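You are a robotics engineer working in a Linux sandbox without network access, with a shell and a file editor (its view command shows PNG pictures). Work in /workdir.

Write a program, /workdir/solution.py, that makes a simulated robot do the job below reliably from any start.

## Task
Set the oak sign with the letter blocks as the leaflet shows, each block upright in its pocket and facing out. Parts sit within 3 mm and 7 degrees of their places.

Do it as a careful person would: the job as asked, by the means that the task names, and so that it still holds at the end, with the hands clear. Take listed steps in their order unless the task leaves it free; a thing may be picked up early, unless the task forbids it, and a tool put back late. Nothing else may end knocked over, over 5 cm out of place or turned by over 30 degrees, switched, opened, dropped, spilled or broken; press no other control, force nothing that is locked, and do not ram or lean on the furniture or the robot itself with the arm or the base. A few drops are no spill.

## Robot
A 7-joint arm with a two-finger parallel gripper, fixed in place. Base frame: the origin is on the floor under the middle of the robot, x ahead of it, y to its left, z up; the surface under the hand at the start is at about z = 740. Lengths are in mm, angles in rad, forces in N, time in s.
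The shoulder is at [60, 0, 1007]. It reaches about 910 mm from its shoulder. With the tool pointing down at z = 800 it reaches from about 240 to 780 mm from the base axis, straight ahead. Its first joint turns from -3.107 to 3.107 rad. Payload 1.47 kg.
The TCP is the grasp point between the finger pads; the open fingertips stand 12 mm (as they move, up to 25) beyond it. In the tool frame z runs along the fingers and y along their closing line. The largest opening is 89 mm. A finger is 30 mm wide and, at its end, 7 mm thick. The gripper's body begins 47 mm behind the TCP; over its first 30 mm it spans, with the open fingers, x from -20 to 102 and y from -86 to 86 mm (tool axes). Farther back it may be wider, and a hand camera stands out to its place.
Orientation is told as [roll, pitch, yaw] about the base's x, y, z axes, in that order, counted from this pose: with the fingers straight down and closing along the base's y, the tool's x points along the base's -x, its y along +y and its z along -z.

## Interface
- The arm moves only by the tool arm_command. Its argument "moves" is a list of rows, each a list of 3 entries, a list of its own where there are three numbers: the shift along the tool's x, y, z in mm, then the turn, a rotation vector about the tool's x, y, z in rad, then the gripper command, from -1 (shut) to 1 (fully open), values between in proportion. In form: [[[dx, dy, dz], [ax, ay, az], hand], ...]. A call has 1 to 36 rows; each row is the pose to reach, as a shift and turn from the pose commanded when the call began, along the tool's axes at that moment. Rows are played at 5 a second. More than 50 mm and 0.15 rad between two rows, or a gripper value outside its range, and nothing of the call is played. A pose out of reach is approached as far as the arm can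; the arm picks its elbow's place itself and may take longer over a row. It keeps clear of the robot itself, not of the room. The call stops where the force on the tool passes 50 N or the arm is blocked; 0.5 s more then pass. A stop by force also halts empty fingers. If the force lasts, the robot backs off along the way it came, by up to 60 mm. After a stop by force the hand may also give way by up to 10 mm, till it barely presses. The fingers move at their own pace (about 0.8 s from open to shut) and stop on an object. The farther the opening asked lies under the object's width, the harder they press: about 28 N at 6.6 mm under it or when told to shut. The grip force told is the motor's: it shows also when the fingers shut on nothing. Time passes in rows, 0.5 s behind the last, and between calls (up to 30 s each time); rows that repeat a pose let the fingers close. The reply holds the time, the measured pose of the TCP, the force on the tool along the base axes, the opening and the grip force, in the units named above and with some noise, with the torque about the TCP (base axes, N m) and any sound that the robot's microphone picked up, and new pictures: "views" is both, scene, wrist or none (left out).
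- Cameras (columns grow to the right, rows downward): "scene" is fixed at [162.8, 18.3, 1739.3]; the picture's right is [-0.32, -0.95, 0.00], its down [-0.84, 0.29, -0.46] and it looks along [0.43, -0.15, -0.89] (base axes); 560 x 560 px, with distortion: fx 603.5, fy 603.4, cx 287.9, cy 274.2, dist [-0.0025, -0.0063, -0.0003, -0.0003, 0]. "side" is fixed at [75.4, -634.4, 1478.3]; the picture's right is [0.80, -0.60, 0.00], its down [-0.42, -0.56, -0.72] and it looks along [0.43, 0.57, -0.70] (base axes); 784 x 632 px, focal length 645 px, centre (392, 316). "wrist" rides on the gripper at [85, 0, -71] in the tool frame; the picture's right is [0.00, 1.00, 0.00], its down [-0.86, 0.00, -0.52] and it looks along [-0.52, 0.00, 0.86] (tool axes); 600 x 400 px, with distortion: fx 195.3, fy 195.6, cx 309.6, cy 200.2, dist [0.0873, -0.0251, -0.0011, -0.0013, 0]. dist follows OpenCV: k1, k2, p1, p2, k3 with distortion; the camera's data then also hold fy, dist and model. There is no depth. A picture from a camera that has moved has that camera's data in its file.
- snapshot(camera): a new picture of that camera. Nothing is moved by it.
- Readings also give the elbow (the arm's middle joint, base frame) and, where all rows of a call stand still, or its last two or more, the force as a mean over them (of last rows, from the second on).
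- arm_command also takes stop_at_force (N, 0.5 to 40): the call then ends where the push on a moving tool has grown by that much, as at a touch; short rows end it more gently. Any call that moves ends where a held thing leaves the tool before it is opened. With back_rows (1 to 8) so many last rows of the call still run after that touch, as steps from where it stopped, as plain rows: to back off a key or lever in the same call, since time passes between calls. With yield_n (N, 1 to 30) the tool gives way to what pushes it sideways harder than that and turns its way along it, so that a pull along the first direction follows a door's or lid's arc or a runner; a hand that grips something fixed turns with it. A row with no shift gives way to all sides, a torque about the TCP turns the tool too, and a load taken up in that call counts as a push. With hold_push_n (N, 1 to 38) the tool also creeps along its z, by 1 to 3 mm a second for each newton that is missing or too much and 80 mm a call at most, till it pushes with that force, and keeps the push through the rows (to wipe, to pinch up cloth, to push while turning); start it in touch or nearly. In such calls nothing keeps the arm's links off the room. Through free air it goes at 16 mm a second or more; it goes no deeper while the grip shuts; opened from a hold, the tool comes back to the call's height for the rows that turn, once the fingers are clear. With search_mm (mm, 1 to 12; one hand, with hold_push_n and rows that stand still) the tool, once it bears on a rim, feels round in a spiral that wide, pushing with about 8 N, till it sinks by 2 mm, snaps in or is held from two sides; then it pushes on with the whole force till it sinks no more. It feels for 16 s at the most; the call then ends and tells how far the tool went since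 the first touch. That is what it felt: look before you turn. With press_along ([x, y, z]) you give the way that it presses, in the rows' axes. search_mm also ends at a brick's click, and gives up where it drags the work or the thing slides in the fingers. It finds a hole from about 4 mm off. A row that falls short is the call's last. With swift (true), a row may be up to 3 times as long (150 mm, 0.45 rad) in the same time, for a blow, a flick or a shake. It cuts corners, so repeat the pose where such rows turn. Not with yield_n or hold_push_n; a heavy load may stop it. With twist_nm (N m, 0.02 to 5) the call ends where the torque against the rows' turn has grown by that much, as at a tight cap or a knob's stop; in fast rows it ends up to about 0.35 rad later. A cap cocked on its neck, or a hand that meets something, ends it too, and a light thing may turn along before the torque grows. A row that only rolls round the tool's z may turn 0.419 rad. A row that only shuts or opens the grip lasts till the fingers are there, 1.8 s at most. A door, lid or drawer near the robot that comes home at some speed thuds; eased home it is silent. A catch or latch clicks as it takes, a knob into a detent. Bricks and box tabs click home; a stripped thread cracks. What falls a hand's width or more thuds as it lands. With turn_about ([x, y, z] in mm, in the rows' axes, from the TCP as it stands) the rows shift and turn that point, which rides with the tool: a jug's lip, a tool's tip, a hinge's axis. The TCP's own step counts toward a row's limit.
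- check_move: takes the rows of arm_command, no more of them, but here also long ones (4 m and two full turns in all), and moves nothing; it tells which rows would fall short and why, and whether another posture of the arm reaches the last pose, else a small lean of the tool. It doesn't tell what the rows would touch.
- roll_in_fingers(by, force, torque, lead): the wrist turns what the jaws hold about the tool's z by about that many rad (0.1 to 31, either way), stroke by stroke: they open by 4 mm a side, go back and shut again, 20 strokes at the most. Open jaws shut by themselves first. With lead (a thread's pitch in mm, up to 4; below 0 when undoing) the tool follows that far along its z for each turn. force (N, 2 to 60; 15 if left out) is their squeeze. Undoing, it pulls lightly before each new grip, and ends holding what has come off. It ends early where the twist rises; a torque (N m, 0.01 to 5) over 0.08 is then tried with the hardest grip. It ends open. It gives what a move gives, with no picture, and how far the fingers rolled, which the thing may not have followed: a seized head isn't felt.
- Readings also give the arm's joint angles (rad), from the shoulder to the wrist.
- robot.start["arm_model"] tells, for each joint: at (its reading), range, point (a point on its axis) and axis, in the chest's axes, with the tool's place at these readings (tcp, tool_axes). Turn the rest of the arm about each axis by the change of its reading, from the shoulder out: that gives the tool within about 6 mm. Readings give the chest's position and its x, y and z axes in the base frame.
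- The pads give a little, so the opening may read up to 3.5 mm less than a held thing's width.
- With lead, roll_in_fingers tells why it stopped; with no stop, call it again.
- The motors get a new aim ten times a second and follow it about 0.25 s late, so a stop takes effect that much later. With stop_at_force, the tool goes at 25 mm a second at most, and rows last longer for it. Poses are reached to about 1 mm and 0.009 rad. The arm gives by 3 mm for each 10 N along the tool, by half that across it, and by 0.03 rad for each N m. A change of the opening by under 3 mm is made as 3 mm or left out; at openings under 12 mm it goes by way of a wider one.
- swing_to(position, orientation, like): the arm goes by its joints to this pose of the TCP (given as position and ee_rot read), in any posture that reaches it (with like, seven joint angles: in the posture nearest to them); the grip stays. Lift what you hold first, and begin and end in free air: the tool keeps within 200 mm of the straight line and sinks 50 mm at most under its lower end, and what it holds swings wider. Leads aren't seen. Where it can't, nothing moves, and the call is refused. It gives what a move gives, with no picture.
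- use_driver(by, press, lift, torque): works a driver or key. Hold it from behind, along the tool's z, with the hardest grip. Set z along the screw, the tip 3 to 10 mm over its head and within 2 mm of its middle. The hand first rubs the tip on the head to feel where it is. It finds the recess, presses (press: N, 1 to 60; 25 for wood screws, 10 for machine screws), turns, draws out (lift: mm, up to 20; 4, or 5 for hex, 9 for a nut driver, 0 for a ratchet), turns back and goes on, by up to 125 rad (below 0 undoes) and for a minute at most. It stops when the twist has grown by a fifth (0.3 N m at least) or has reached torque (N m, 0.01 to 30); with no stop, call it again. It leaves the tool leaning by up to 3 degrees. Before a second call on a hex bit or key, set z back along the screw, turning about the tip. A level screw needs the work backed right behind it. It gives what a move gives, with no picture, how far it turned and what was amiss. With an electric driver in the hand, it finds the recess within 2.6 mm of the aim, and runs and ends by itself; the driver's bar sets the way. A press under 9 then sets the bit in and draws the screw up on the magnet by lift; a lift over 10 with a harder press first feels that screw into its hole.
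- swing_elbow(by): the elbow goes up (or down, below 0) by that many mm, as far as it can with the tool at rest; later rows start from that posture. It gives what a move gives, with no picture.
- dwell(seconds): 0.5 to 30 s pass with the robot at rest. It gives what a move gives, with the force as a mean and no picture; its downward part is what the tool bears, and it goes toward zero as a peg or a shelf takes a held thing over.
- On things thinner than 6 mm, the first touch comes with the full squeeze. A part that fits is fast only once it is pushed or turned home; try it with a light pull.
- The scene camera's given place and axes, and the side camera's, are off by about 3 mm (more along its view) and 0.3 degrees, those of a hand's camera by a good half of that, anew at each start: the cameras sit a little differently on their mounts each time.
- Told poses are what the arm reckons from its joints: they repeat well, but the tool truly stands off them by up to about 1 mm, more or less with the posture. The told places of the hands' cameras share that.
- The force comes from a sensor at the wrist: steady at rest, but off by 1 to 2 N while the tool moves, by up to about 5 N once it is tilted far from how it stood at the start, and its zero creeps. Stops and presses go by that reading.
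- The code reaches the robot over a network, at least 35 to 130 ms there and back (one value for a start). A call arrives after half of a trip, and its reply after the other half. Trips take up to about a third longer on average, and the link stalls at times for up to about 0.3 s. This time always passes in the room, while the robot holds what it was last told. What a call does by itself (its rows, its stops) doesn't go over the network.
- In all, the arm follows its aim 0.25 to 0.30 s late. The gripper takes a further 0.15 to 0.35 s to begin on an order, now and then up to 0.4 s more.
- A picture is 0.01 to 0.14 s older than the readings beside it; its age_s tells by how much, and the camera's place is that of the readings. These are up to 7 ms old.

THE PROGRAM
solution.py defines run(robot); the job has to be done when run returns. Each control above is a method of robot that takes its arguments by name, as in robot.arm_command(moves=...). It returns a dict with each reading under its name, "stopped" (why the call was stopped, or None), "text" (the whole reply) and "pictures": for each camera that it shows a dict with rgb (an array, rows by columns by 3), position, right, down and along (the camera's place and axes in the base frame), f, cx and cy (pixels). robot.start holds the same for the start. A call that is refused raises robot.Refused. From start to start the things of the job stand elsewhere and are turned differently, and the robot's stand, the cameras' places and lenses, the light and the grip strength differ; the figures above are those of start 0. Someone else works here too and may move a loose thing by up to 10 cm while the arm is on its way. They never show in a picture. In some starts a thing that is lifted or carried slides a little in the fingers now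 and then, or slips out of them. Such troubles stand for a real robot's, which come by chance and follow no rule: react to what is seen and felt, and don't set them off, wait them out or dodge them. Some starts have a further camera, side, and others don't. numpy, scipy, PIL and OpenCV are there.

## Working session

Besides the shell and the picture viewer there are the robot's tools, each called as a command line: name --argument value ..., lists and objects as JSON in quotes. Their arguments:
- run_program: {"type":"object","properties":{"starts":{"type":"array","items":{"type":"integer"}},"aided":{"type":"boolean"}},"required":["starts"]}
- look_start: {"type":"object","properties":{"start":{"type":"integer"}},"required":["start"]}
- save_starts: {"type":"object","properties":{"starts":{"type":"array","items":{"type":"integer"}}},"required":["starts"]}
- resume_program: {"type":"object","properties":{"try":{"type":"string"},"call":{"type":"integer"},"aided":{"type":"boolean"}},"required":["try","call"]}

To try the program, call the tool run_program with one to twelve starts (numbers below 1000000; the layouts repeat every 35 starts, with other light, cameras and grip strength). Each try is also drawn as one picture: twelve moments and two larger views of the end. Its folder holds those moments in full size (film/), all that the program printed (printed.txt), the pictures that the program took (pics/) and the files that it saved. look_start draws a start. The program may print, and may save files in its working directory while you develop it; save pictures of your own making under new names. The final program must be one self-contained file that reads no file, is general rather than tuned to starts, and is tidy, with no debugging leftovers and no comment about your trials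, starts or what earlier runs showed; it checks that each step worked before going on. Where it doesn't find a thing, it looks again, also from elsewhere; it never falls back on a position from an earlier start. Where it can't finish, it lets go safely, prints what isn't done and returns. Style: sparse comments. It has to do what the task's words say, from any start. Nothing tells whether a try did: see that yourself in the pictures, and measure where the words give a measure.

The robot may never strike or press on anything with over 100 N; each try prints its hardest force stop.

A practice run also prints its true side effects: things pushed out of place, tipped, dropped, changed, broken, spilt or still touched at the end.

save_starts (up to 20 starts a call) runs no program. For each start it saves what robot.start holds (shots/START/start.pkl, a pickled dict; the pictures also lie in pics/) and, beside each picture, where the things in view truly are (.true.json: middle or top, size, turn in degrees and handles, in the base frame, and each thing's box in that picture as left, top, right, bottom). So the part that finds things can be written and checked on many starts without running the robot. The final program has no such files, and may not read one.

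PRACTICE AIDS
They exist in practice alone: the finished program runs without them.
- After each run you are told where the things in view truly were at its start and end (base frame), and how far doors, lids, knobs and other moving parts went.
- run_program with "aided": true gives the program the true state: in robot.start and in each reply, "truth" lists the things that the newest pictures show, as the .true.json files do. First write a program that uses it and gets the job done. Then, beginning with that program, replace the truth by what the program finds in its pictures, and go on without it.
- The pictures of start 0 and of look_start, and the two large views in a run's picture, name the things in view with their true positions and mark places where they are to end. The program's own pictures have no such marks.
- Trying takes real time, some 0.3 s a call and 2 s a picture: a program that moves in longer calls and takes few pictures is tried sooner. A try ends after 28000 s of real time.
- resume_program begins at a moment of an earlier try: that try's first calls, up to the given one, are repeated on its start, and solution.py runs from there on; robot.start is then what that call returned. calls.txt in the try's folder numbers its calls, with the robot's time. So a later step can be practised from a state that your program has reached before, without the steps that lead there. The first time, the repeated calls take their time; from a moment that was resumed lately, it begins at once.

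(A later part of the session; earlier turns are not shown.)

View /workdir/v/sc0.png

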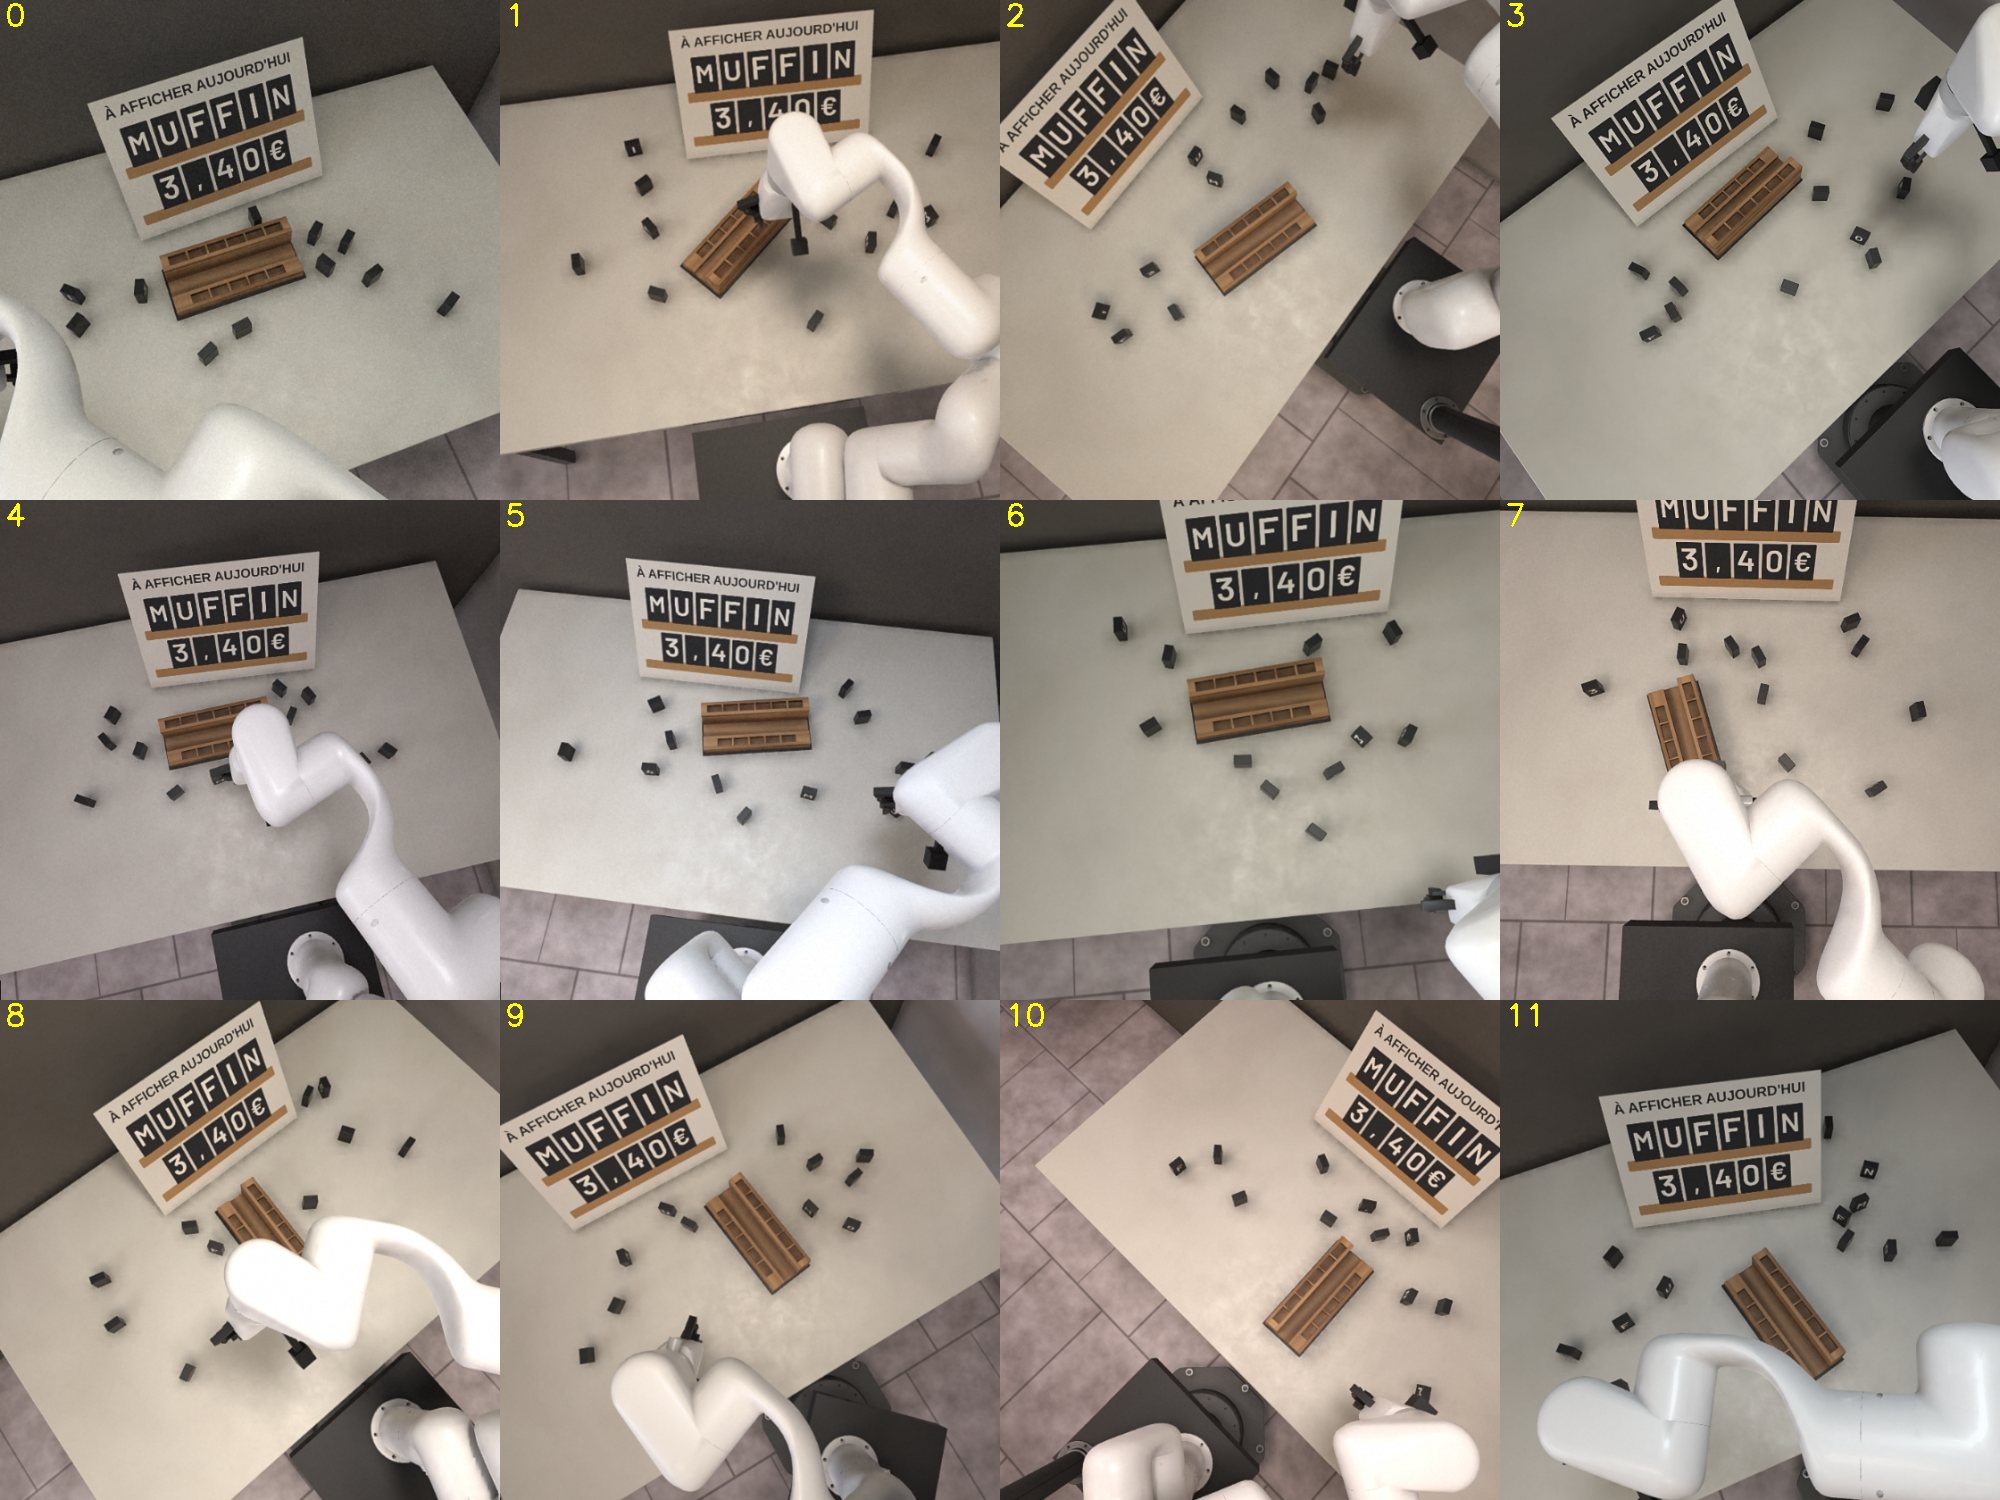

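View /workdir/v/sc1.png

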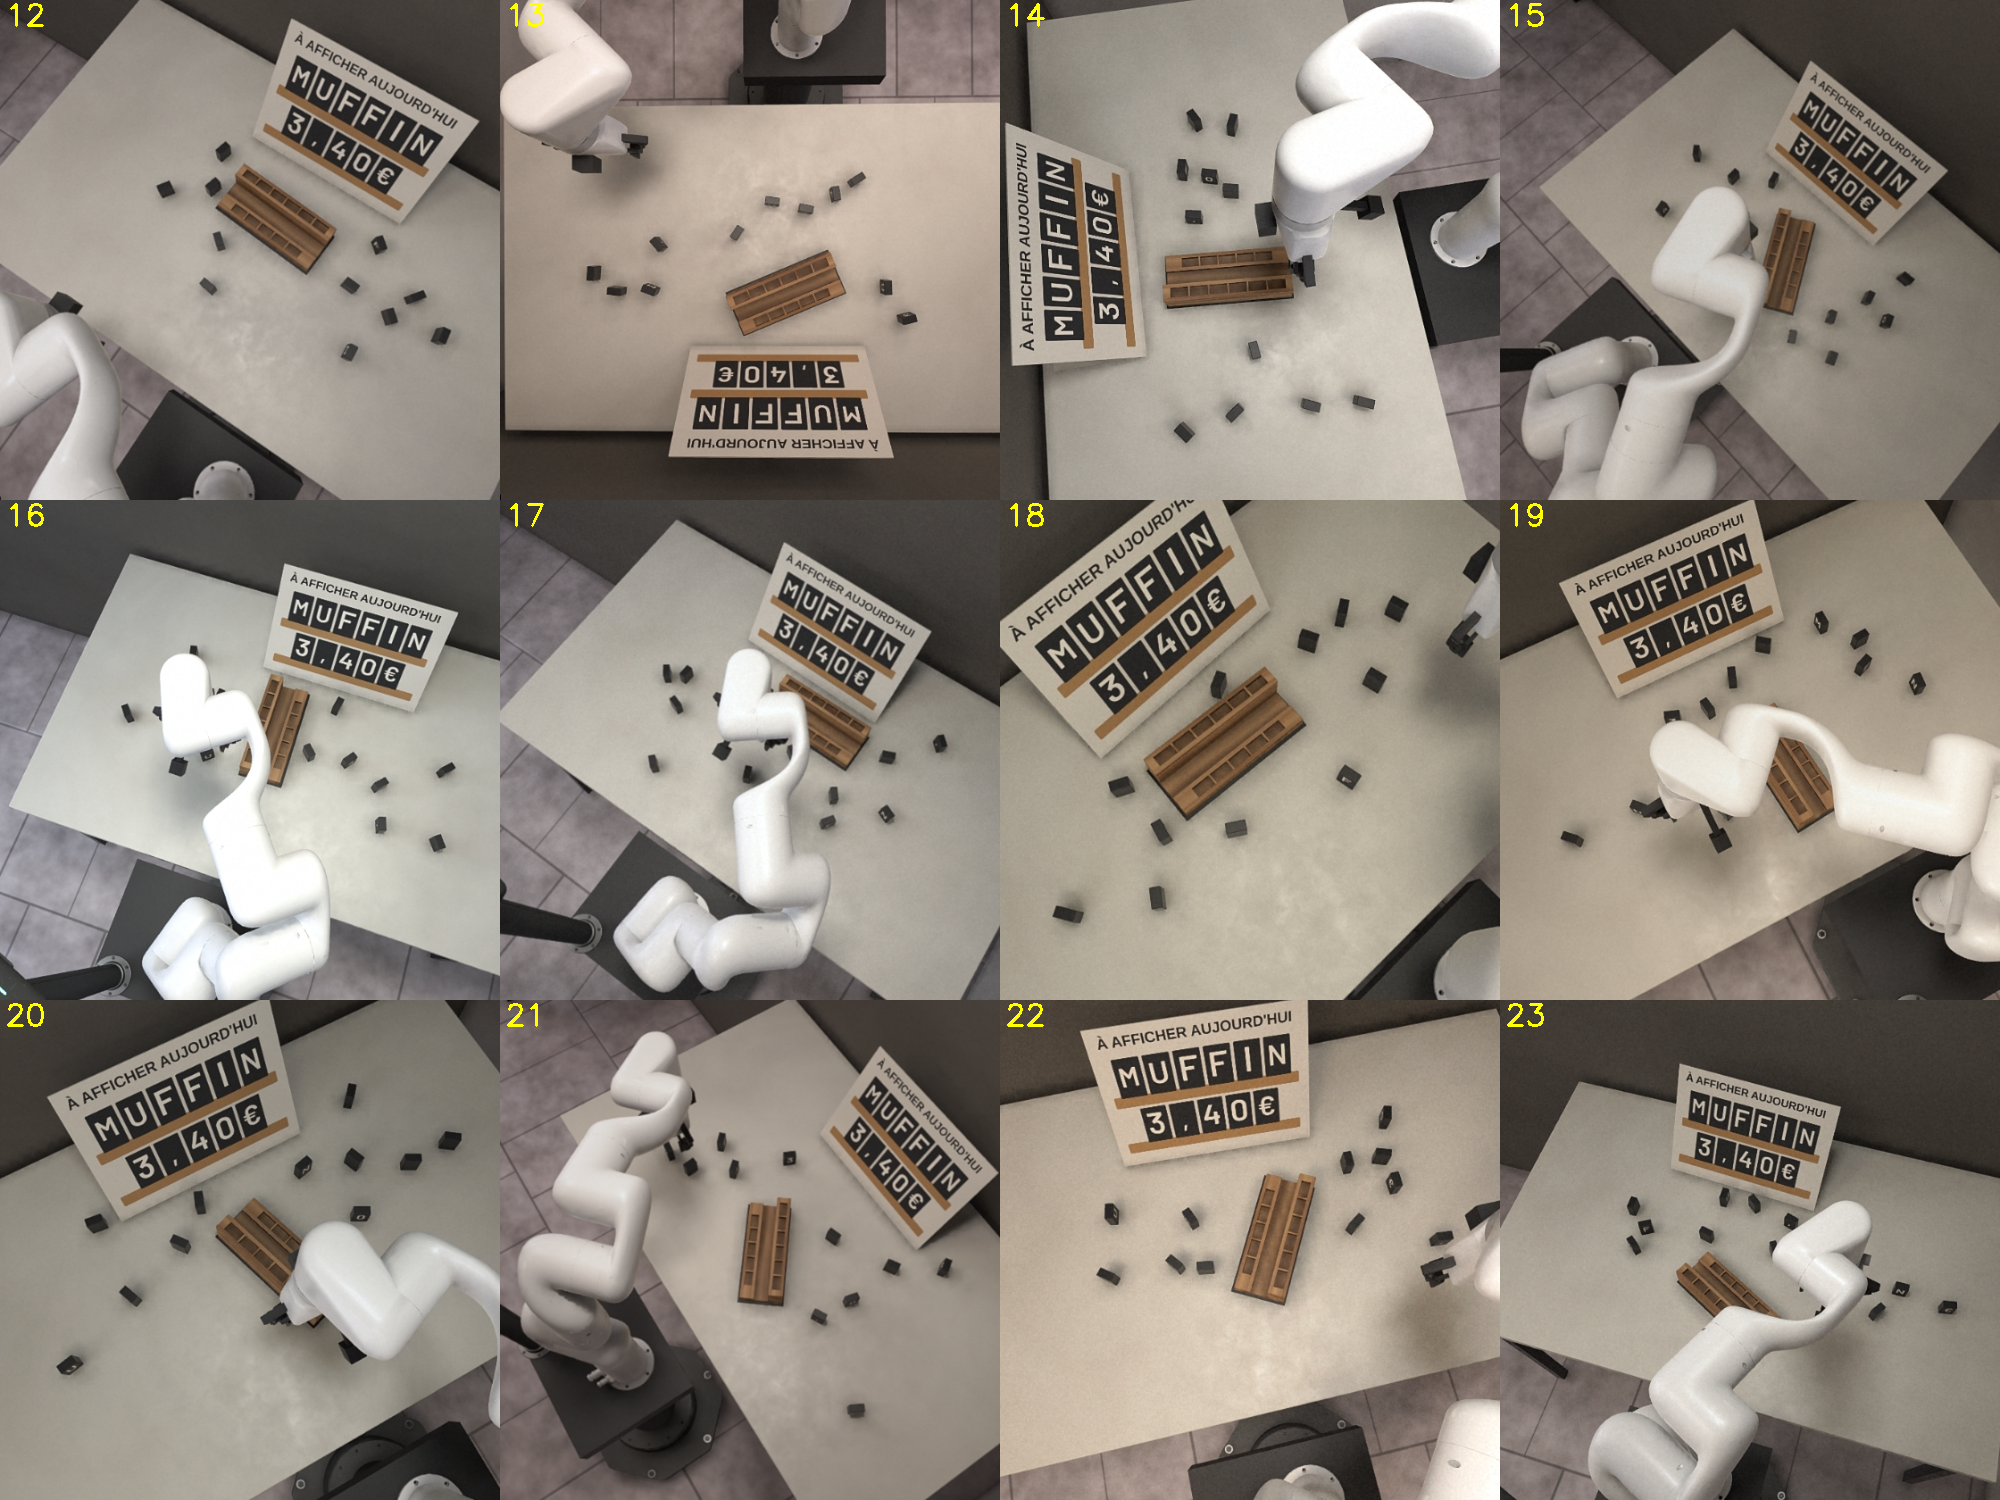

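View /workdir/v/sc2.png

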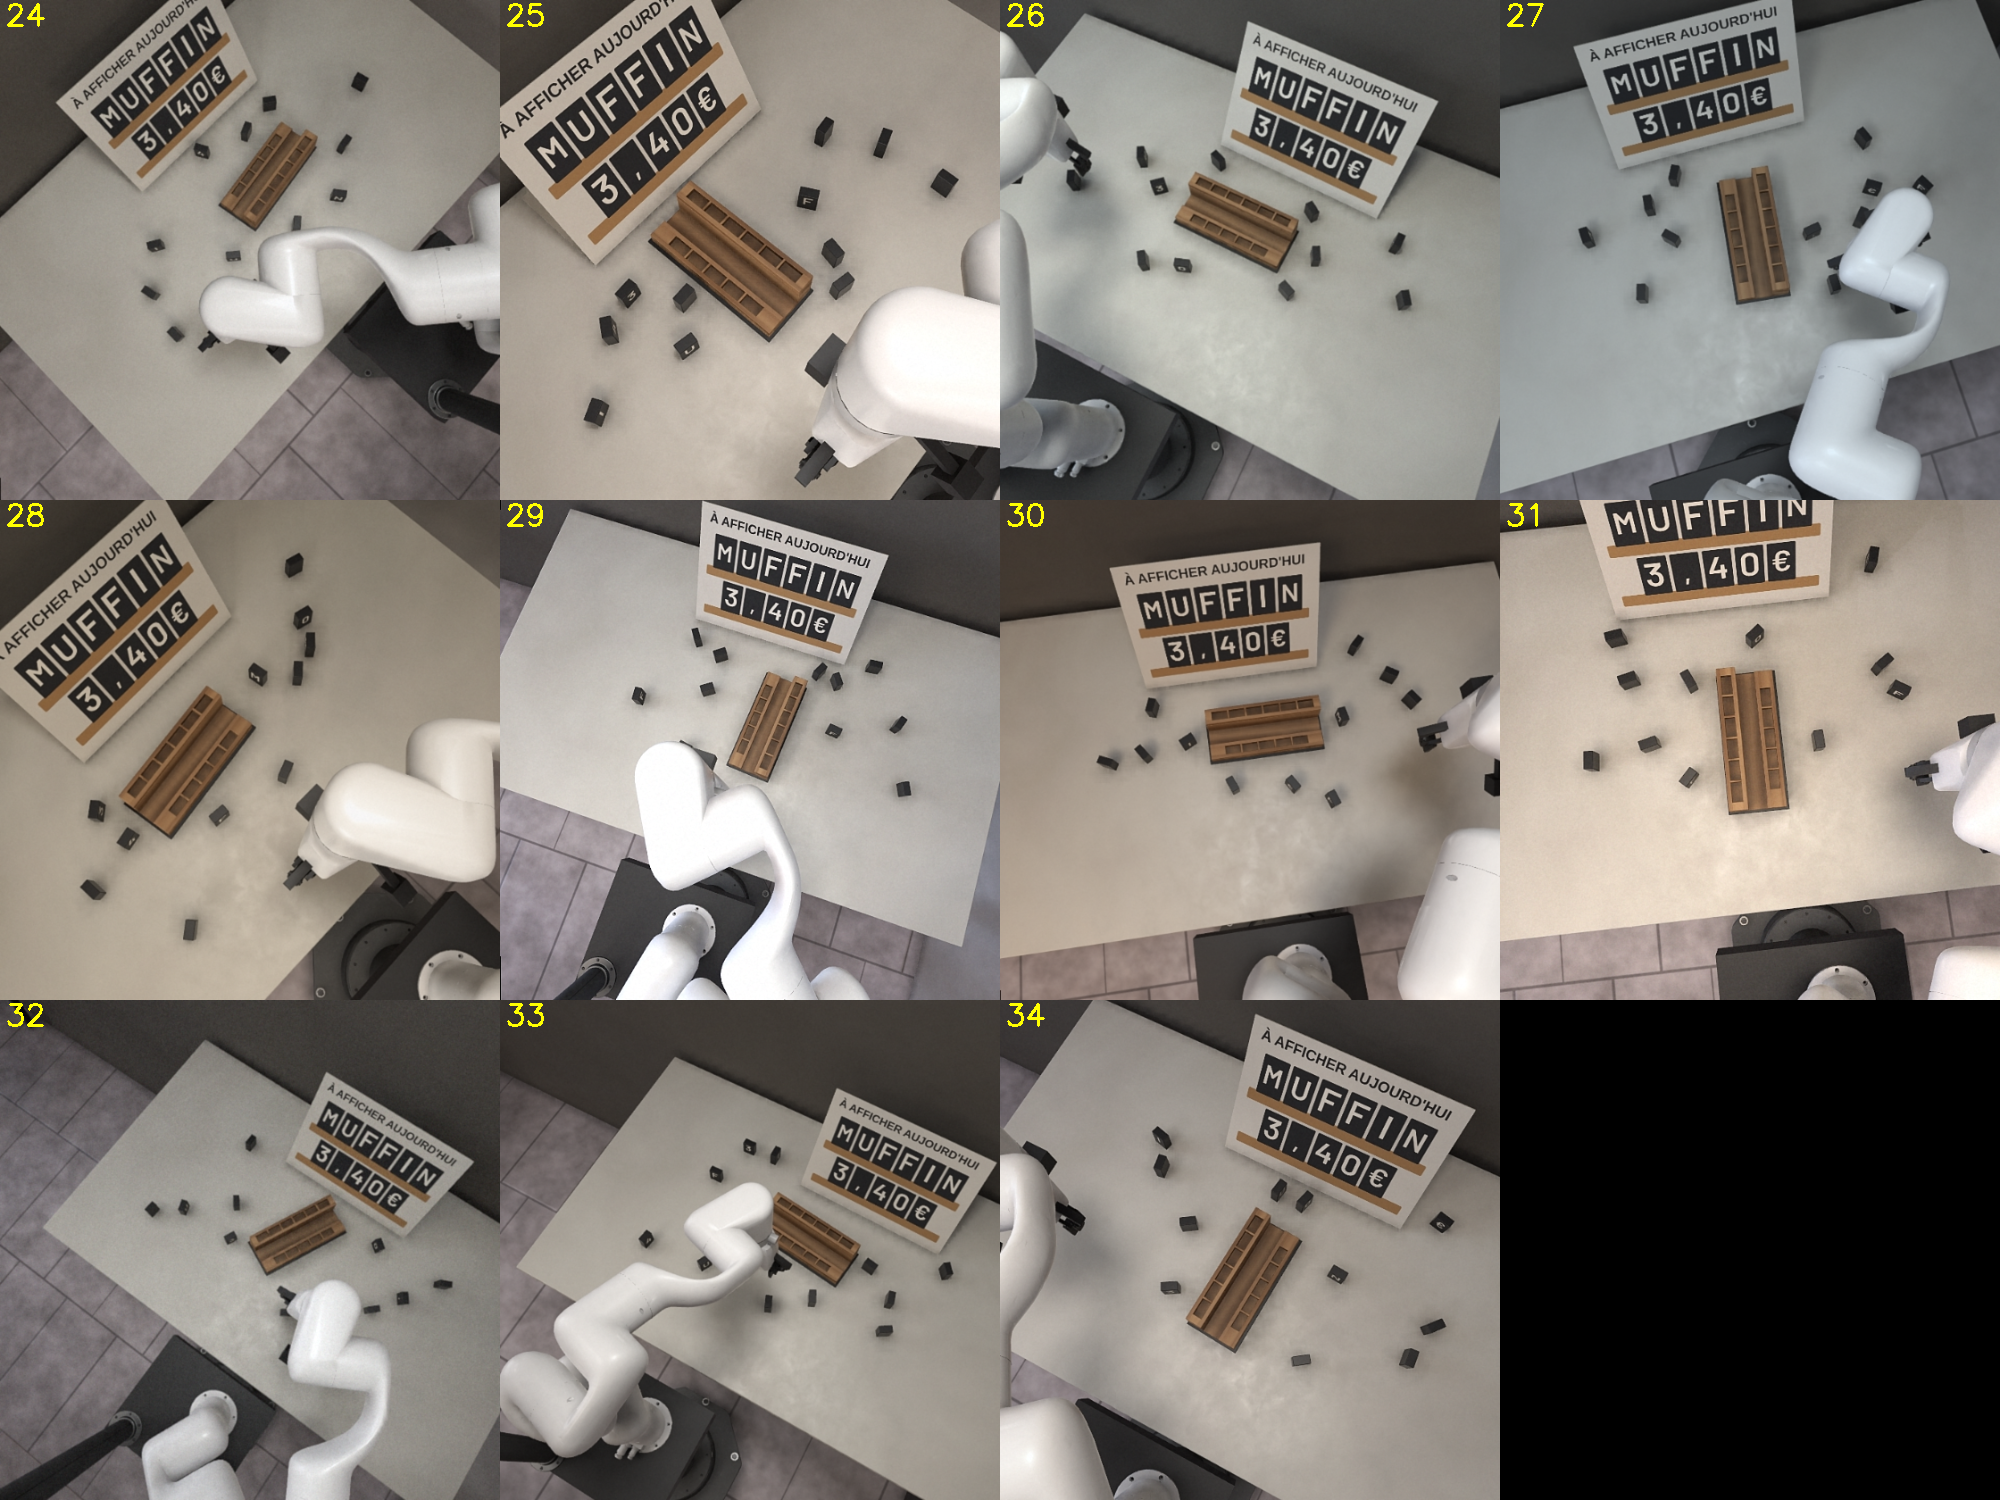

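```bash
cd /workdir; cat > tl.py <<'E'
import pickle,json,numpy as np
def load(s):
    d=pickle.load(open(f'/workdir/shots/{s}/start.pkl','rb'))
    th={}
    for c in d['pictures']:
        for t in json.load(open(f'/workdir/shots/{s}/pics/000_{c}.true.json'))['things']:
            th[(t['name'],tuple(t['centre']))]=t
    return d,list(th.values())
E
python3 -c "
from tl import *
for s in range(35):
    d,th=load(s)
    b=[t for t in th if t['name']=='letter block']; o=[t for t in th if t['name']!='letter block']
    c=np.array([t['centre'] for t in b])
    D=np.linalg.norm(c[:,None]-c[None],axis=2)+np.eye(len(c))*999
    r=np.hypot(c[:,0]-60,c[:,1])
    print(s,len(b),[(t['name'][:3],t['centre'],t['size'],t['yaw']) for t in o],set(tuple(t['size']+t['foot_top_z']+[t['tilt']]) for t in b),'dmin %.0f r %.0f %.0f x %.0f %.0f y %.0f %.0f'%(D.min(),r.min(),r.max(),c[:,0].min(),c[:,0].max(),c[:,1].min(),c[:,1].max()), d['pictures']['wrist']['f'], d['arm_model']['point'][0])
"
```

```text
0 11 [('oak', [593.0, -76.0, 777.0], [270.0, 115.0, 75.0], -89.0)] {(34.0, 18.0, 46.0, 740.0, 786.0, 0)} dmin 66 r 387 650 x 390 691 y -445 237 195.3 [60.0, 0.0, 0.0]
1 11 [('oak', [558.0, 61.0, 777.0], [270.0, 115.0, 75.0], 131.0), ('lea', [858.0, -58.0, 873.0], [420.0, 193.0, 265.0], -91.0)] {(34.0, 18.0, 46.0, 740.0, 786.0, 0)} dmin 77 r 290 791 x 343 804 y -404 411 195.3 [60.0, 0.0, 0.0]
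2 11 [('oak', [447.0, 100.0, 777.0], [270.0, 115.0, 75.0], -105.0)] {(34.0, 18.0, 46.0, 740.0, 786.0, 0)} dmin 57 r 513 712 x 489 683 y -346 449 195.3 [60.0, 0.0, 0.0]
3 11 [('oak', [702.0, -6.0, 777.0], [270.0, 115.0, 75.0], 94.0)] {(34.0, 18.0, 46.0, 740.0, 786.0, 0)} dmin 55 r 375 737 x 414 723 y -420 330 195.3 [60.0, 0.0, 0.0]
4 11 [('oak', [611.0, 110.0, 777.0], [270.0, 115.0, 75.0], -89.0), ('lea', [850.0, 35.0, 873.0], [420.0, 193.0, 265.0], -95.0)] {(34.0, 18.0, 46.0, 740.0, 786.0, 0)} dmin 67 r 463 743 x 472 713 y -282 447 195.3 [60.0, 0.0, 0.0]
5 11 [('oak', [619.0, 41.0, 777.0], [270.0, 115.0, 75.0], -80.0)] {(34.0, 18.0, 46.0, 740.0, 786.0, 0)} dmin 86 r 340 718 x 398 756 y -326 489 195.3 [60.0, 0.0, 0.0]
6 11 [('oak', [639.0, -30.0, 777.0], [270.0, 115.0, 75.0], -85.0)] {(34.0, 18.0, 46.0, 740.0, 786.0, 0)} dmin 75 r 337 795 x 378 820 y -312 234 195.3 [60.0, 0.0, 0.0]
7 11 [('oak', [531.0, 95.0, 777.0], [270.0, 115.0, 75.0], -163.0)] {(34.0, 18.0, 46.0, 740.0, 786.0, 0)} dmin 58 r 451 789 x 445 810 y -390 302 195.3 [60.0, 0.0, 0.0]
8 11 [('oak', [558.0, -44.0, 777.0], [270.0, 115.0, 75.0], 177.0)] {(34.0, 18.0, 46.0, 740.0, 786.0, 0)} dmin 51 r 431 833 x 399 789 y -462 340 195.3 [60.0, 0.0, 0.0]
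9 11 [('oak', [387.0, -443.0, 777.0], [270.0, 115.0, 75.0], 142.0)] {(34.0, 18.0, 46.0, 740.0, 786.0, 0)} dmin 63 r 535 775 x 175 680 y -699 -78 195.3 [60.0, 0.0, 0.0]
10 11 [('oak', [533.0, 34.0, 777.0], [270.0, 115.0, 75.0], 2.0)] {(34.0, 18.0, 46.0, 740.0, 786.0, 0)} dmin 75 r 547 760 x 527 788 y -274 502 195.3 [60.0, 0.0, 0.0]
11 11 [('oak', [426.0, 167.0, 777.0], [270.0, 115.0, 75.0], -167.0)] {(34.0, 18.0, 46.0, 740.0, 786.0, 0)} dmin 52 r 429 765 x 454 810 y -232 579 195.3 [60.0, 0.0, 0.0]
12 11 [('oak', [613.0, 226.0, 777.0], [270.0, 115.0, 75.0], -94.0)] {(34.0, 18.0, 46.0, 740.0, 786.0, 0)} dmin 74 r 393 760 x 399 692 y -224 485 195.3 [60.0, 0.0, 0.0]
13 11 [('oak', [689.0, -29.0, 777.0], [270.0, 115.0, 75.0], 113.0)] {(34.0, 18.0, 46.0, 740.0, 786.0, 0)} dmin 61 r 385 759 x 419 748 y -491 257 195.3 [60.0, 0.0, 0.0]
14 11 [('oak', [572.0, 3.0, 777.0], [270.0, 115.0, 75.0], -4.0)] {(34.0, 18.0, 46.0, 740.0, 786.0, 0)} dmin 59 r 412 706 x 344 701 y -370 299 195.3 [60.0, 0.0, 0.0]
15 11 [('oak', [528.0, -96.0, 777.0], [270.0, 115.0, 75.0], 30.0)] {(34.0, 18.0, 46.0, 740.0, 786.0, 0)} dmin 76 r 418 755 x 391 724 y -398 314 195.3 [60.0, 0.0, 0.0]
16 11 [('oak', [577.0, -3.0, 777.0], [270.0, 115.0, 75.0], 1.0)] {(34.0, 18.0, 46.0, 740.0, 786.0, 0)} dmin 99 r 428 711 x 426 716 y -465 378 195.3 [60.0, 0.0, 0.0]
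17 11 [('oak', [646.0, 11.0, 777.0], [270.0, 115.0, 75.0], -91.0)] {(34.0, 18.0, 46.0, 740.0, 786.0, 0)} dmin 52 r 378 777 x 317 783 y -284 416 195.3 [60.0, 0.0, 0.0]
18 11 [('oak', [612.0, 32.0, 777.0], [270.0, 115.0, 75.0], -92.0)] {(34.0, 18.0, 46.0, 740.0, 786.0, 0)} dmin 86 r 378 672 x 429 705 y -378 406 195.3 [60.0, 0.0, 0.0]
19 11 [('oak', [457.0, 150.0, 777.0], [270.0, 115.0, 75.0], 5.0)] {(34.0, 18.0, 46.0, 740.0, 786.0, 0)} dmin 64 r 469 768 x 427 726 y -193 617 195.3 [60.0, 0.0, 0.0]
20 11 [('oak', [587.0, 10.0, 777.0], [270.0, 115.0, 75.0], 18.0)] {(34.0, 18.0, 46.0, 740.0, 786.0, 0)} dmin 94 r 563 828 x 596 836 y -420 462 195.3 [60.0, 0.0, 0.0]
21 11 [('oak', [489.0, 56.0, 777.0], [270.0, 115.0, 75.0], -128.0)] {(34.0, 18.0, 46.0, 740.0, 786.0, 0)} dmin 78 r 473 816 x 429 844 y -382 441 195.3 [60.0, 0.0, 0.0]
22 11 [('oak', [574.0, -51.0, 777.0], [270.0, 115.0, 75.0], 152.0)] {(34.0, 18.0, 46.0, 740.0, 786.0, 0)} dmin 62 r 489 812 x 490 789 y -392 302 195.3 [60.0, 0.0, 0.0]
23 11 [('oak', [472.0, 68.0, 777.0], [270.0, 115.0, 75.0], 62.0)] {(34.0, 18.0, 46.0, 740.0, 786.0, 0)} dmin 60 r 561 712 x 540 749 y -457 394 195.3 [60.0, 0.0, 0.0]
24 11 [('oak', [567.0, 63.0, 777.0], [270.0, 115.0, 75.0], 98.0)] {(34.0, 18.0, 46.0, 740.0, 786.0, 0)} dmin 96 r 343 694 x 403 728 y -280 496 195.3 [60.0, 0.0, 0.0]
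25 11 [('oak', [653.0, 7.0, 777.0], [270.0, 115.0, 75.0], -179.0)] {(34.0, 18.0, 46.0, 740.0, 786.0, 0)} dmin 59 r 435 698 x 471 737 y -351 318 195.3 [60.0, 0.0, 0.0]
26 11 [('oak', [582.0, -55.0, 777.0], [270.0, 115.0, 75.0], -91.0)] {(34.0, 18.0, 46.0, 740.0, 786.0, 0)} dmin 90 r 364 754 x 413 711 y -460 341 195.3 [60.0, 0.0, 0.0]
27 11 [('oak', [587.0, -116.0, 777.0], [270.0, 115.0, 75.0], 174.0)] {(34.0, 18.0, 46.0, 740.0, 786.0, 0)} dmin 72 r 455 784 x 442 760 y -495 218 195.3 [60.0, 0.0, 0.0]
28 11 [('oak', [675.0, 48.0, 777.0], [270.0, 115.0, 75.0], -81.0)] {(34.0, 18.0, 46.0, 740.0, 786.0, 0)} dmin 61 r 470 866 x 455 830 y -397 330 195.3 [60.0, 0.0, 0.0]
29 11 [('oak', [594.0, -18.0, 777.0], [270.0, 115.0, 75.0], 176.0)] {(34.0, 18.0, 46.0, 740.0, 786.0, 0)} dmin 50 r 441 804 x 472 829 y -389 319 195.3 [60.0, 0.0, 0.0]
30 11 [('oak', [590.0, 0.0, 777.0], [270.0, 115.0, 75.0], -90.0)] {(34.0, 18.0, 46.0, 740.0, 786.0, 0)} dmin 79 r 375 759 x 412 776 y -356 366 195.3 [60.0, 0.0, 0.0]
31 11 [('oak', [548.0, 107.0, 777.0], [270.0, 115.0, 75.0], -1.0)] {(34.0, 18.0, 46.0, 740.0, 786.0, 0)} dmin 59 r 473 836 x 490 879 y -182 410 195.3 [60.0, 0.0, 0.0]
32 11 [('oak', [593.0, 92.0, 777.0], [270.0, 115.0, 75.0], -26.0)] {(34.0, 18.0, 46.0, 740.0, 786.0, 0)} dmin 93 r 332 786 x 392 752 y -319 485 195.3 [60.0, 0.0, 0.0]
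33 11 [('oak', [662.0, -120.0, 777.0], [270.0, 115.0, 75.0], -97.0)] {(34.0, 18.0, 46.0, 740.0, 786.0, 0)} dmin 79 r 416 850 x 460 853 y -480 255 195.3 [60.0, 0.0, 0.0]
34 11 [('oak', [519.0, 30.0, 777.0], [270.0, 115.0, 75.0], -4.0)] {(34.0, 18.0, 46.0, 740.0, 786.0, 0)} dmin 59 r 392 803 x 426 813 y -345 336 195.3 [60.0, 0.0, 0.0]
```

look_start --start 25

```text
t: 0.0
position: [359.5, 133.5, 1107.7]
ee_rot: [0.0, 0.0, 0.0]
ft_force: [0.0, 0.0, 0.0]
moment: [0.0, 0.0, 0.0]
grip_width: 88.9
gripper_force: 0.1
joint angles: [1.206, -0.613, -0.536, 2.091, -0.298, 1.593, -2.395]
elbow: [38.1, -133.0, 1273.1]
chest position: [-0.1, -0.1, 1007.0]
chest axes: [[1.0, 0.0, 0.0], [0.0, 1.0, 0.0], [0.0, 0.0, 1.0]]
pictures: runs/003_start25/pics/000_scene.png, runs/003_start25/pics/000_wrist.png, runs/003_start25/pics/000_side.png
```

```bash
cd /workdir; python3 -c "
import cv2,numpy as np
a=cv2.imread('runs/003_start25/pics/000_scene.png');b=cv2.imread('runs/003_start25/pics/000_side.png')
a=cv2.resize(a,(632,632))
cv2.imwrite('v/a.png',np.hstack([a,b]))
from tl import *
ims=[]
for s in [3,8,9,13,28,31]:
    d,th=load(s); im=d['pictures']['side']['rgb'][:,:,::-1].copy(); cv2.putText(im,str(s),(5,25),0,1,(0,255,255),2); ims.append(cv2.resize(im,None,fx=.8,fy=.8,interpolation=cv2.INTER_AREA))
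cv2.imwrite('v/b.png',np.vstack([np.hstack(ims[:3]),np.hstack(ims[3:])]))
"
```

```text
(no output)
```

View /workdir/v/a.png

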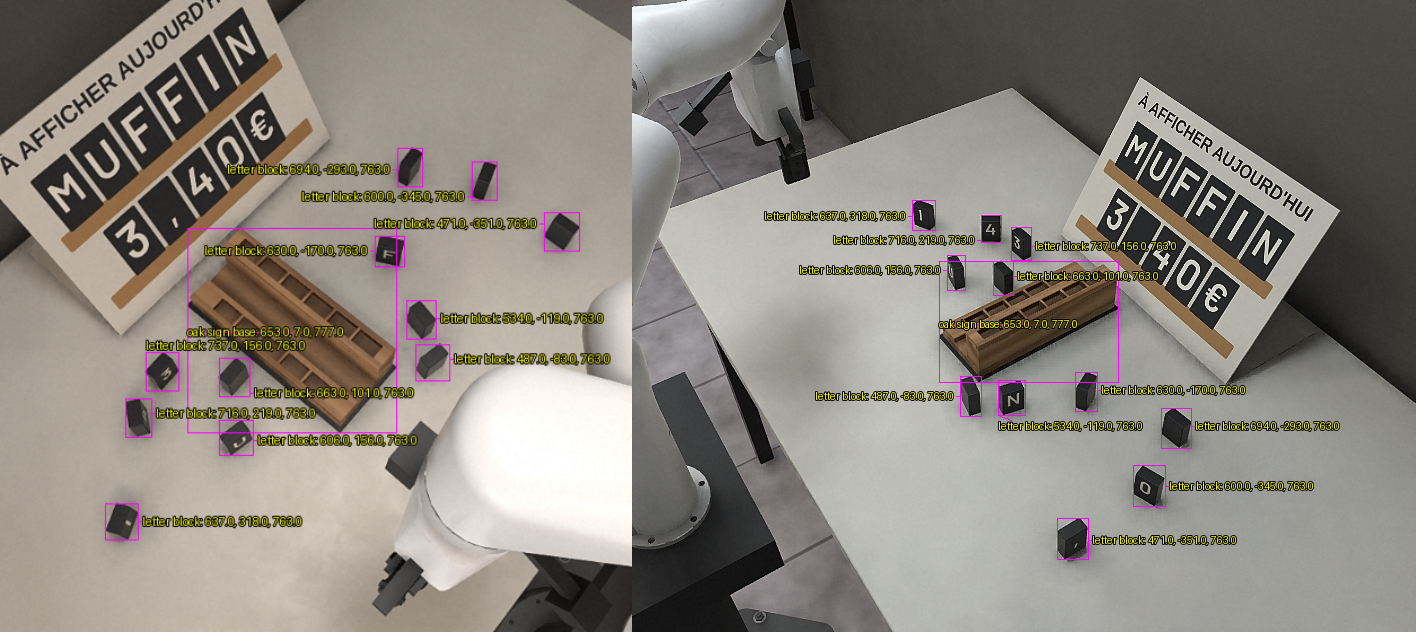

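View /workdir/v/b.png

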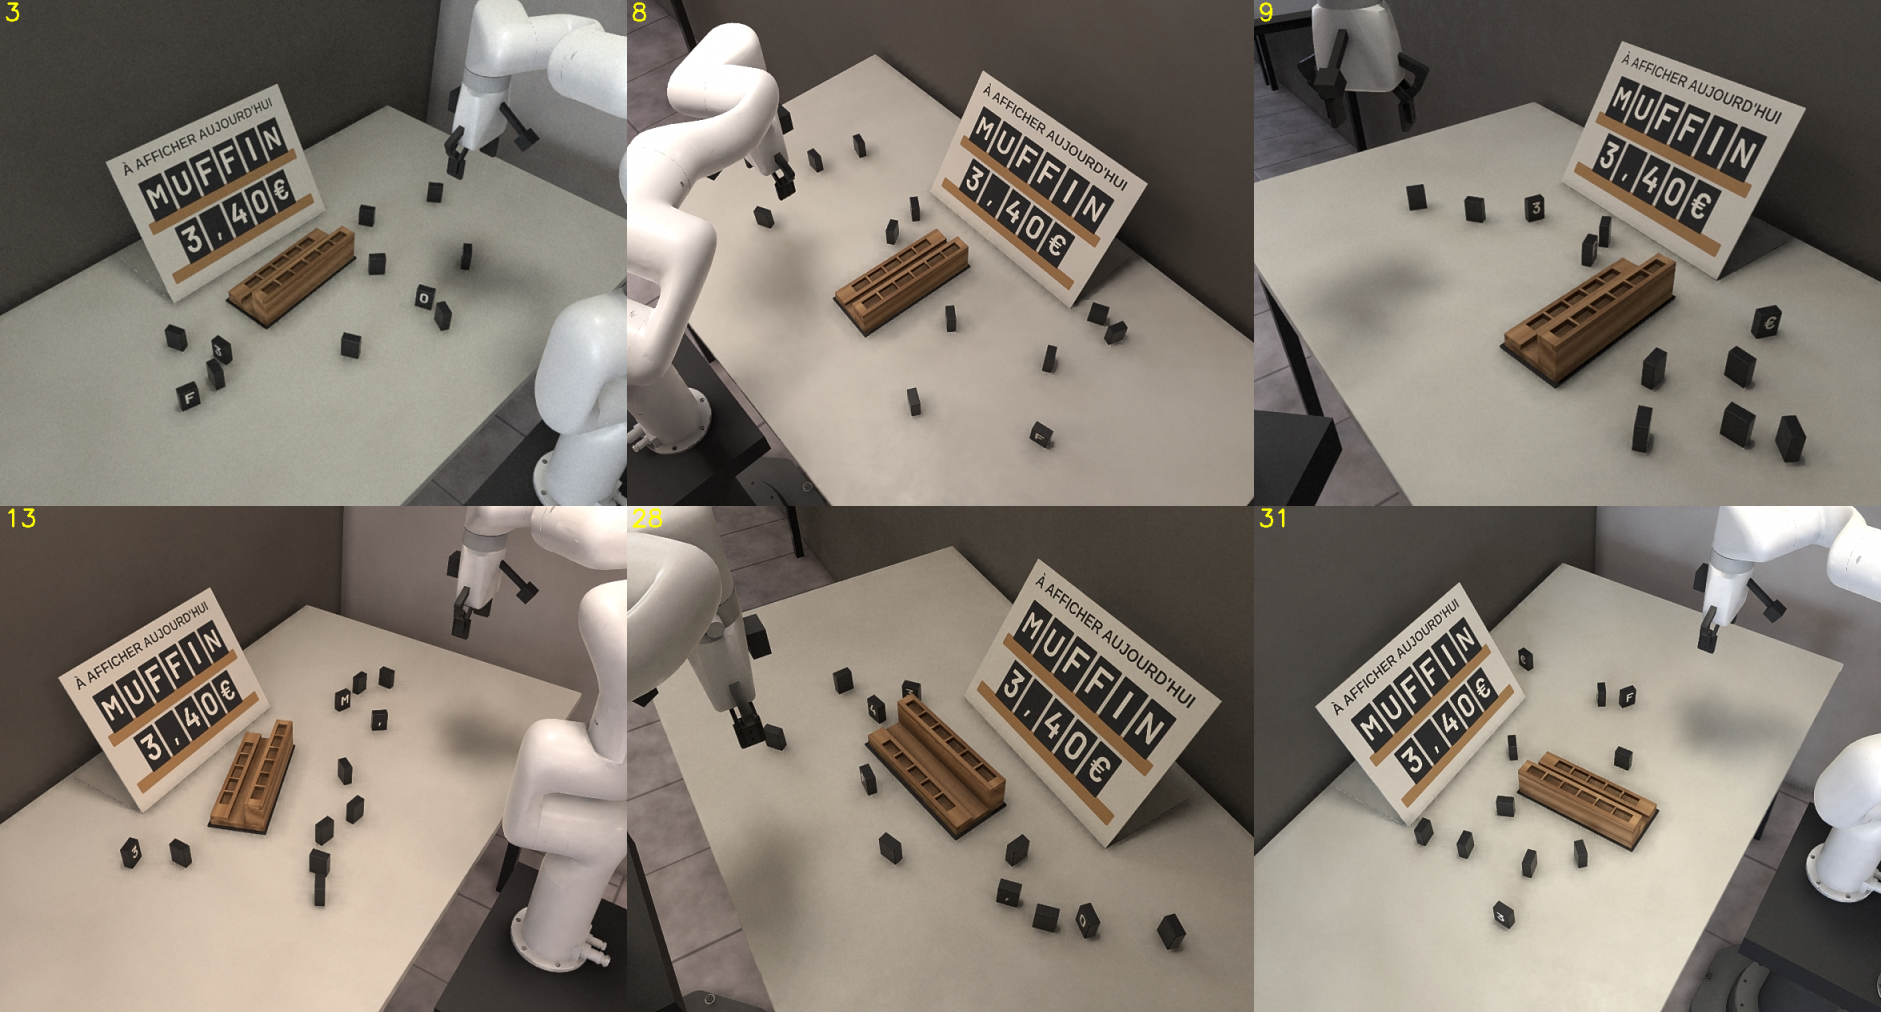

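```bash
cd /workdir; cat > explib.py <<'E'
import numpy as np, pickle
from scipy.spatial.transform import Rotation as Rot
R0=np.diag([-1.,1,-1])
def Rz(a): return Rot.from_euler('z',a).as_matrix()
def Ry(a): return Rot.from_euler('y',a).as_matrix()
def Rx(a): return Rot.from_euler('x',a).as_matrix()
class A:
    def __init__(s,robot):
        s.r=robot; s.last=robot.start; s.g=1; s.log=[]
    @property
    def p(s): return np.array(s.last['position'])
    @property
    def R(s): return Rot.from_euler('xyz',s.last['ee_rot']).as_matrix()@R0
    def go(s,p,R=None,g=None,hold=0,step=45,**k):
        R=s.R if R is None else R
        if g is not None: s.g=g
        d=s.R.T@(np.array(p)-s.p); w=Rot.from_matrix(s.R.T@R).as_rotvec()
        n=int(max(1,np.ceil(np.linalg.norm(d)/step),np.ceil(np.linalg.norm(w)/.14)))
        rows=[[list(map(float,d*i/n)),list(map(float,w*i/n)),s.g] for i in range(1,n+1)]
        rows+=[rows[-1]]*hold
        s.last=s.r.arm_command(moves=rows,**k)
        print('go',np.round(p,1),'err',np.round(s.p-p,1),np.round(Rot.from_matrix(s.R@R.T).as_rotvec(),3),s.last['stopped'],s.last['joint angles'],s.last['grip_width'],s.last['gripper_force'],s.last['ft_force'],s.last['t'])
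    def swing(s,p,R,like=None):
        k={} if like is None else dict(like=list(like))
        try:
            s.last=s.r.swing_to(position=list(map(float,p)),orientation=list(map(float,Rot.from_matrix(R@R0).as_euler('xyz'))),**k)
        except s.r.Refused as e: print('refused',e); return
        print('swing',np.round(p,1),'err',np.round(s.p-p,1),s.last['stopped'],s.last['joint angles'],like,s.last['t'])
    def snap(s,c,tag=''):
        r=s.r.snapshot(camera=c); s.log.append((tag,c,r['pictures'][c],{k:v for k,v in s.last.items() if k!='pictures'},r.get('truth'))); return r
    def save(s): pickle.dump(s.log,open('log.pkl','wb'))
E
cat explib.py > solution.py; cat >> solution.py <<'E'
def run(robot):
    a=A(robot)
    print(robot.start.get('truth')[:2])
    D=Rz(np.pi)@R0
    a.swing([450,0,1000],D,[0,-.3,0,1.4,0,1.5,0])
    print(a.last['text'])
    r=a.snap('wrist','top'); print(r.keys(), r['text'])
    for y in (-156,-76,4):
        for x in (500,560):
            a.go([x,y,860],D,hold=2); a.snap('wrist','base')
    a.go([480,-76,880],Ry(-.6)@D,hold=2); a.snap('wrist','base')
    a.go([500,-76,820],Ry(-.9)@D,hold=2); a.snap('wrist','base')
    a.go([560,-76,950],Ry(-1.2)@D,hold=2); a.snap('wrist','leaf')
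    a.go([660,-60,900],Ry(-1.5)@D,hold=2); a.snap('wrist','leaf')
    a.go([560,-60,950],D,hold=2)
    a.go([590,60,860],Rz(np.pi/2)@D,hold=2); a.snap('wrist','base')
    a.go([590,-200,860],D,hold=2)
    a.go([590,-200,860],Rz(-np.pi/2)@D,hold=2); a.snap('wrist','base')
    a.go([390,-445,860],Rz(np.radians(-59))@D,hold=2); a.snap('wrist','blk')
    a.go([390,-445,820],Rz(np.radians(-59))@D,hold=2); a.snap('wrist','blk')
    a.go([390,-445,820],Rz(np.radians(-149))@D,hold=2); a.snap('wrist','blk')
    a.go([390,-445,820],Rz(np.radians(-59))@D,hold=2)
    a.go([390,-445,820],Rz(np.radians(31))@D,hold=2); a.snap('wrist','blk')
    a.go([390,-445,820],Rz(np.radians(-59))@D,g=0,hold=4); a.snap('wrist','blk')
    a.go([390,-445,778],hold=2); a.snap('wrist','blk')
    a.go(a.p,g=-1); a.snap('wrist','held')
    print(a.last['text'])
    a.go([390,-445,850],hold=2); a.snap('wrist','held'); a.snap('side','held')
    a.go([390,-445,785],hold=2)
    a.go([390,-445,765],stop_at_force=4,step=2)
    print(a.last['text'])
    a.go(a.p,g=0)
    a.go([390,-445,900],hold=2)
    print(robot.check_move(moves=[[[100,0,0],[0,0,0],0],[[400,0,0],[0,0,0],0]]))
    c=robot.start['pictures']['side']
    P=c['position']+c['along']*520+c['down']*110
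    Rt=np.column_stack([c['right'],np.cross(c['down'],c['right']),c['down']])
    print(P,Rt)
    a.go([330,-330,1150],Rz(np.radians(-37))@D,hold=2); a.snap('side','grip'); a.snap('scene','grip')
    for g in (1,0,-.55,-1):
        a.go(a.p,g=g);a.go(a.p,hold=3); a.snap('wrist','grip')
    a.save()
E
```

```text
(no output)
```

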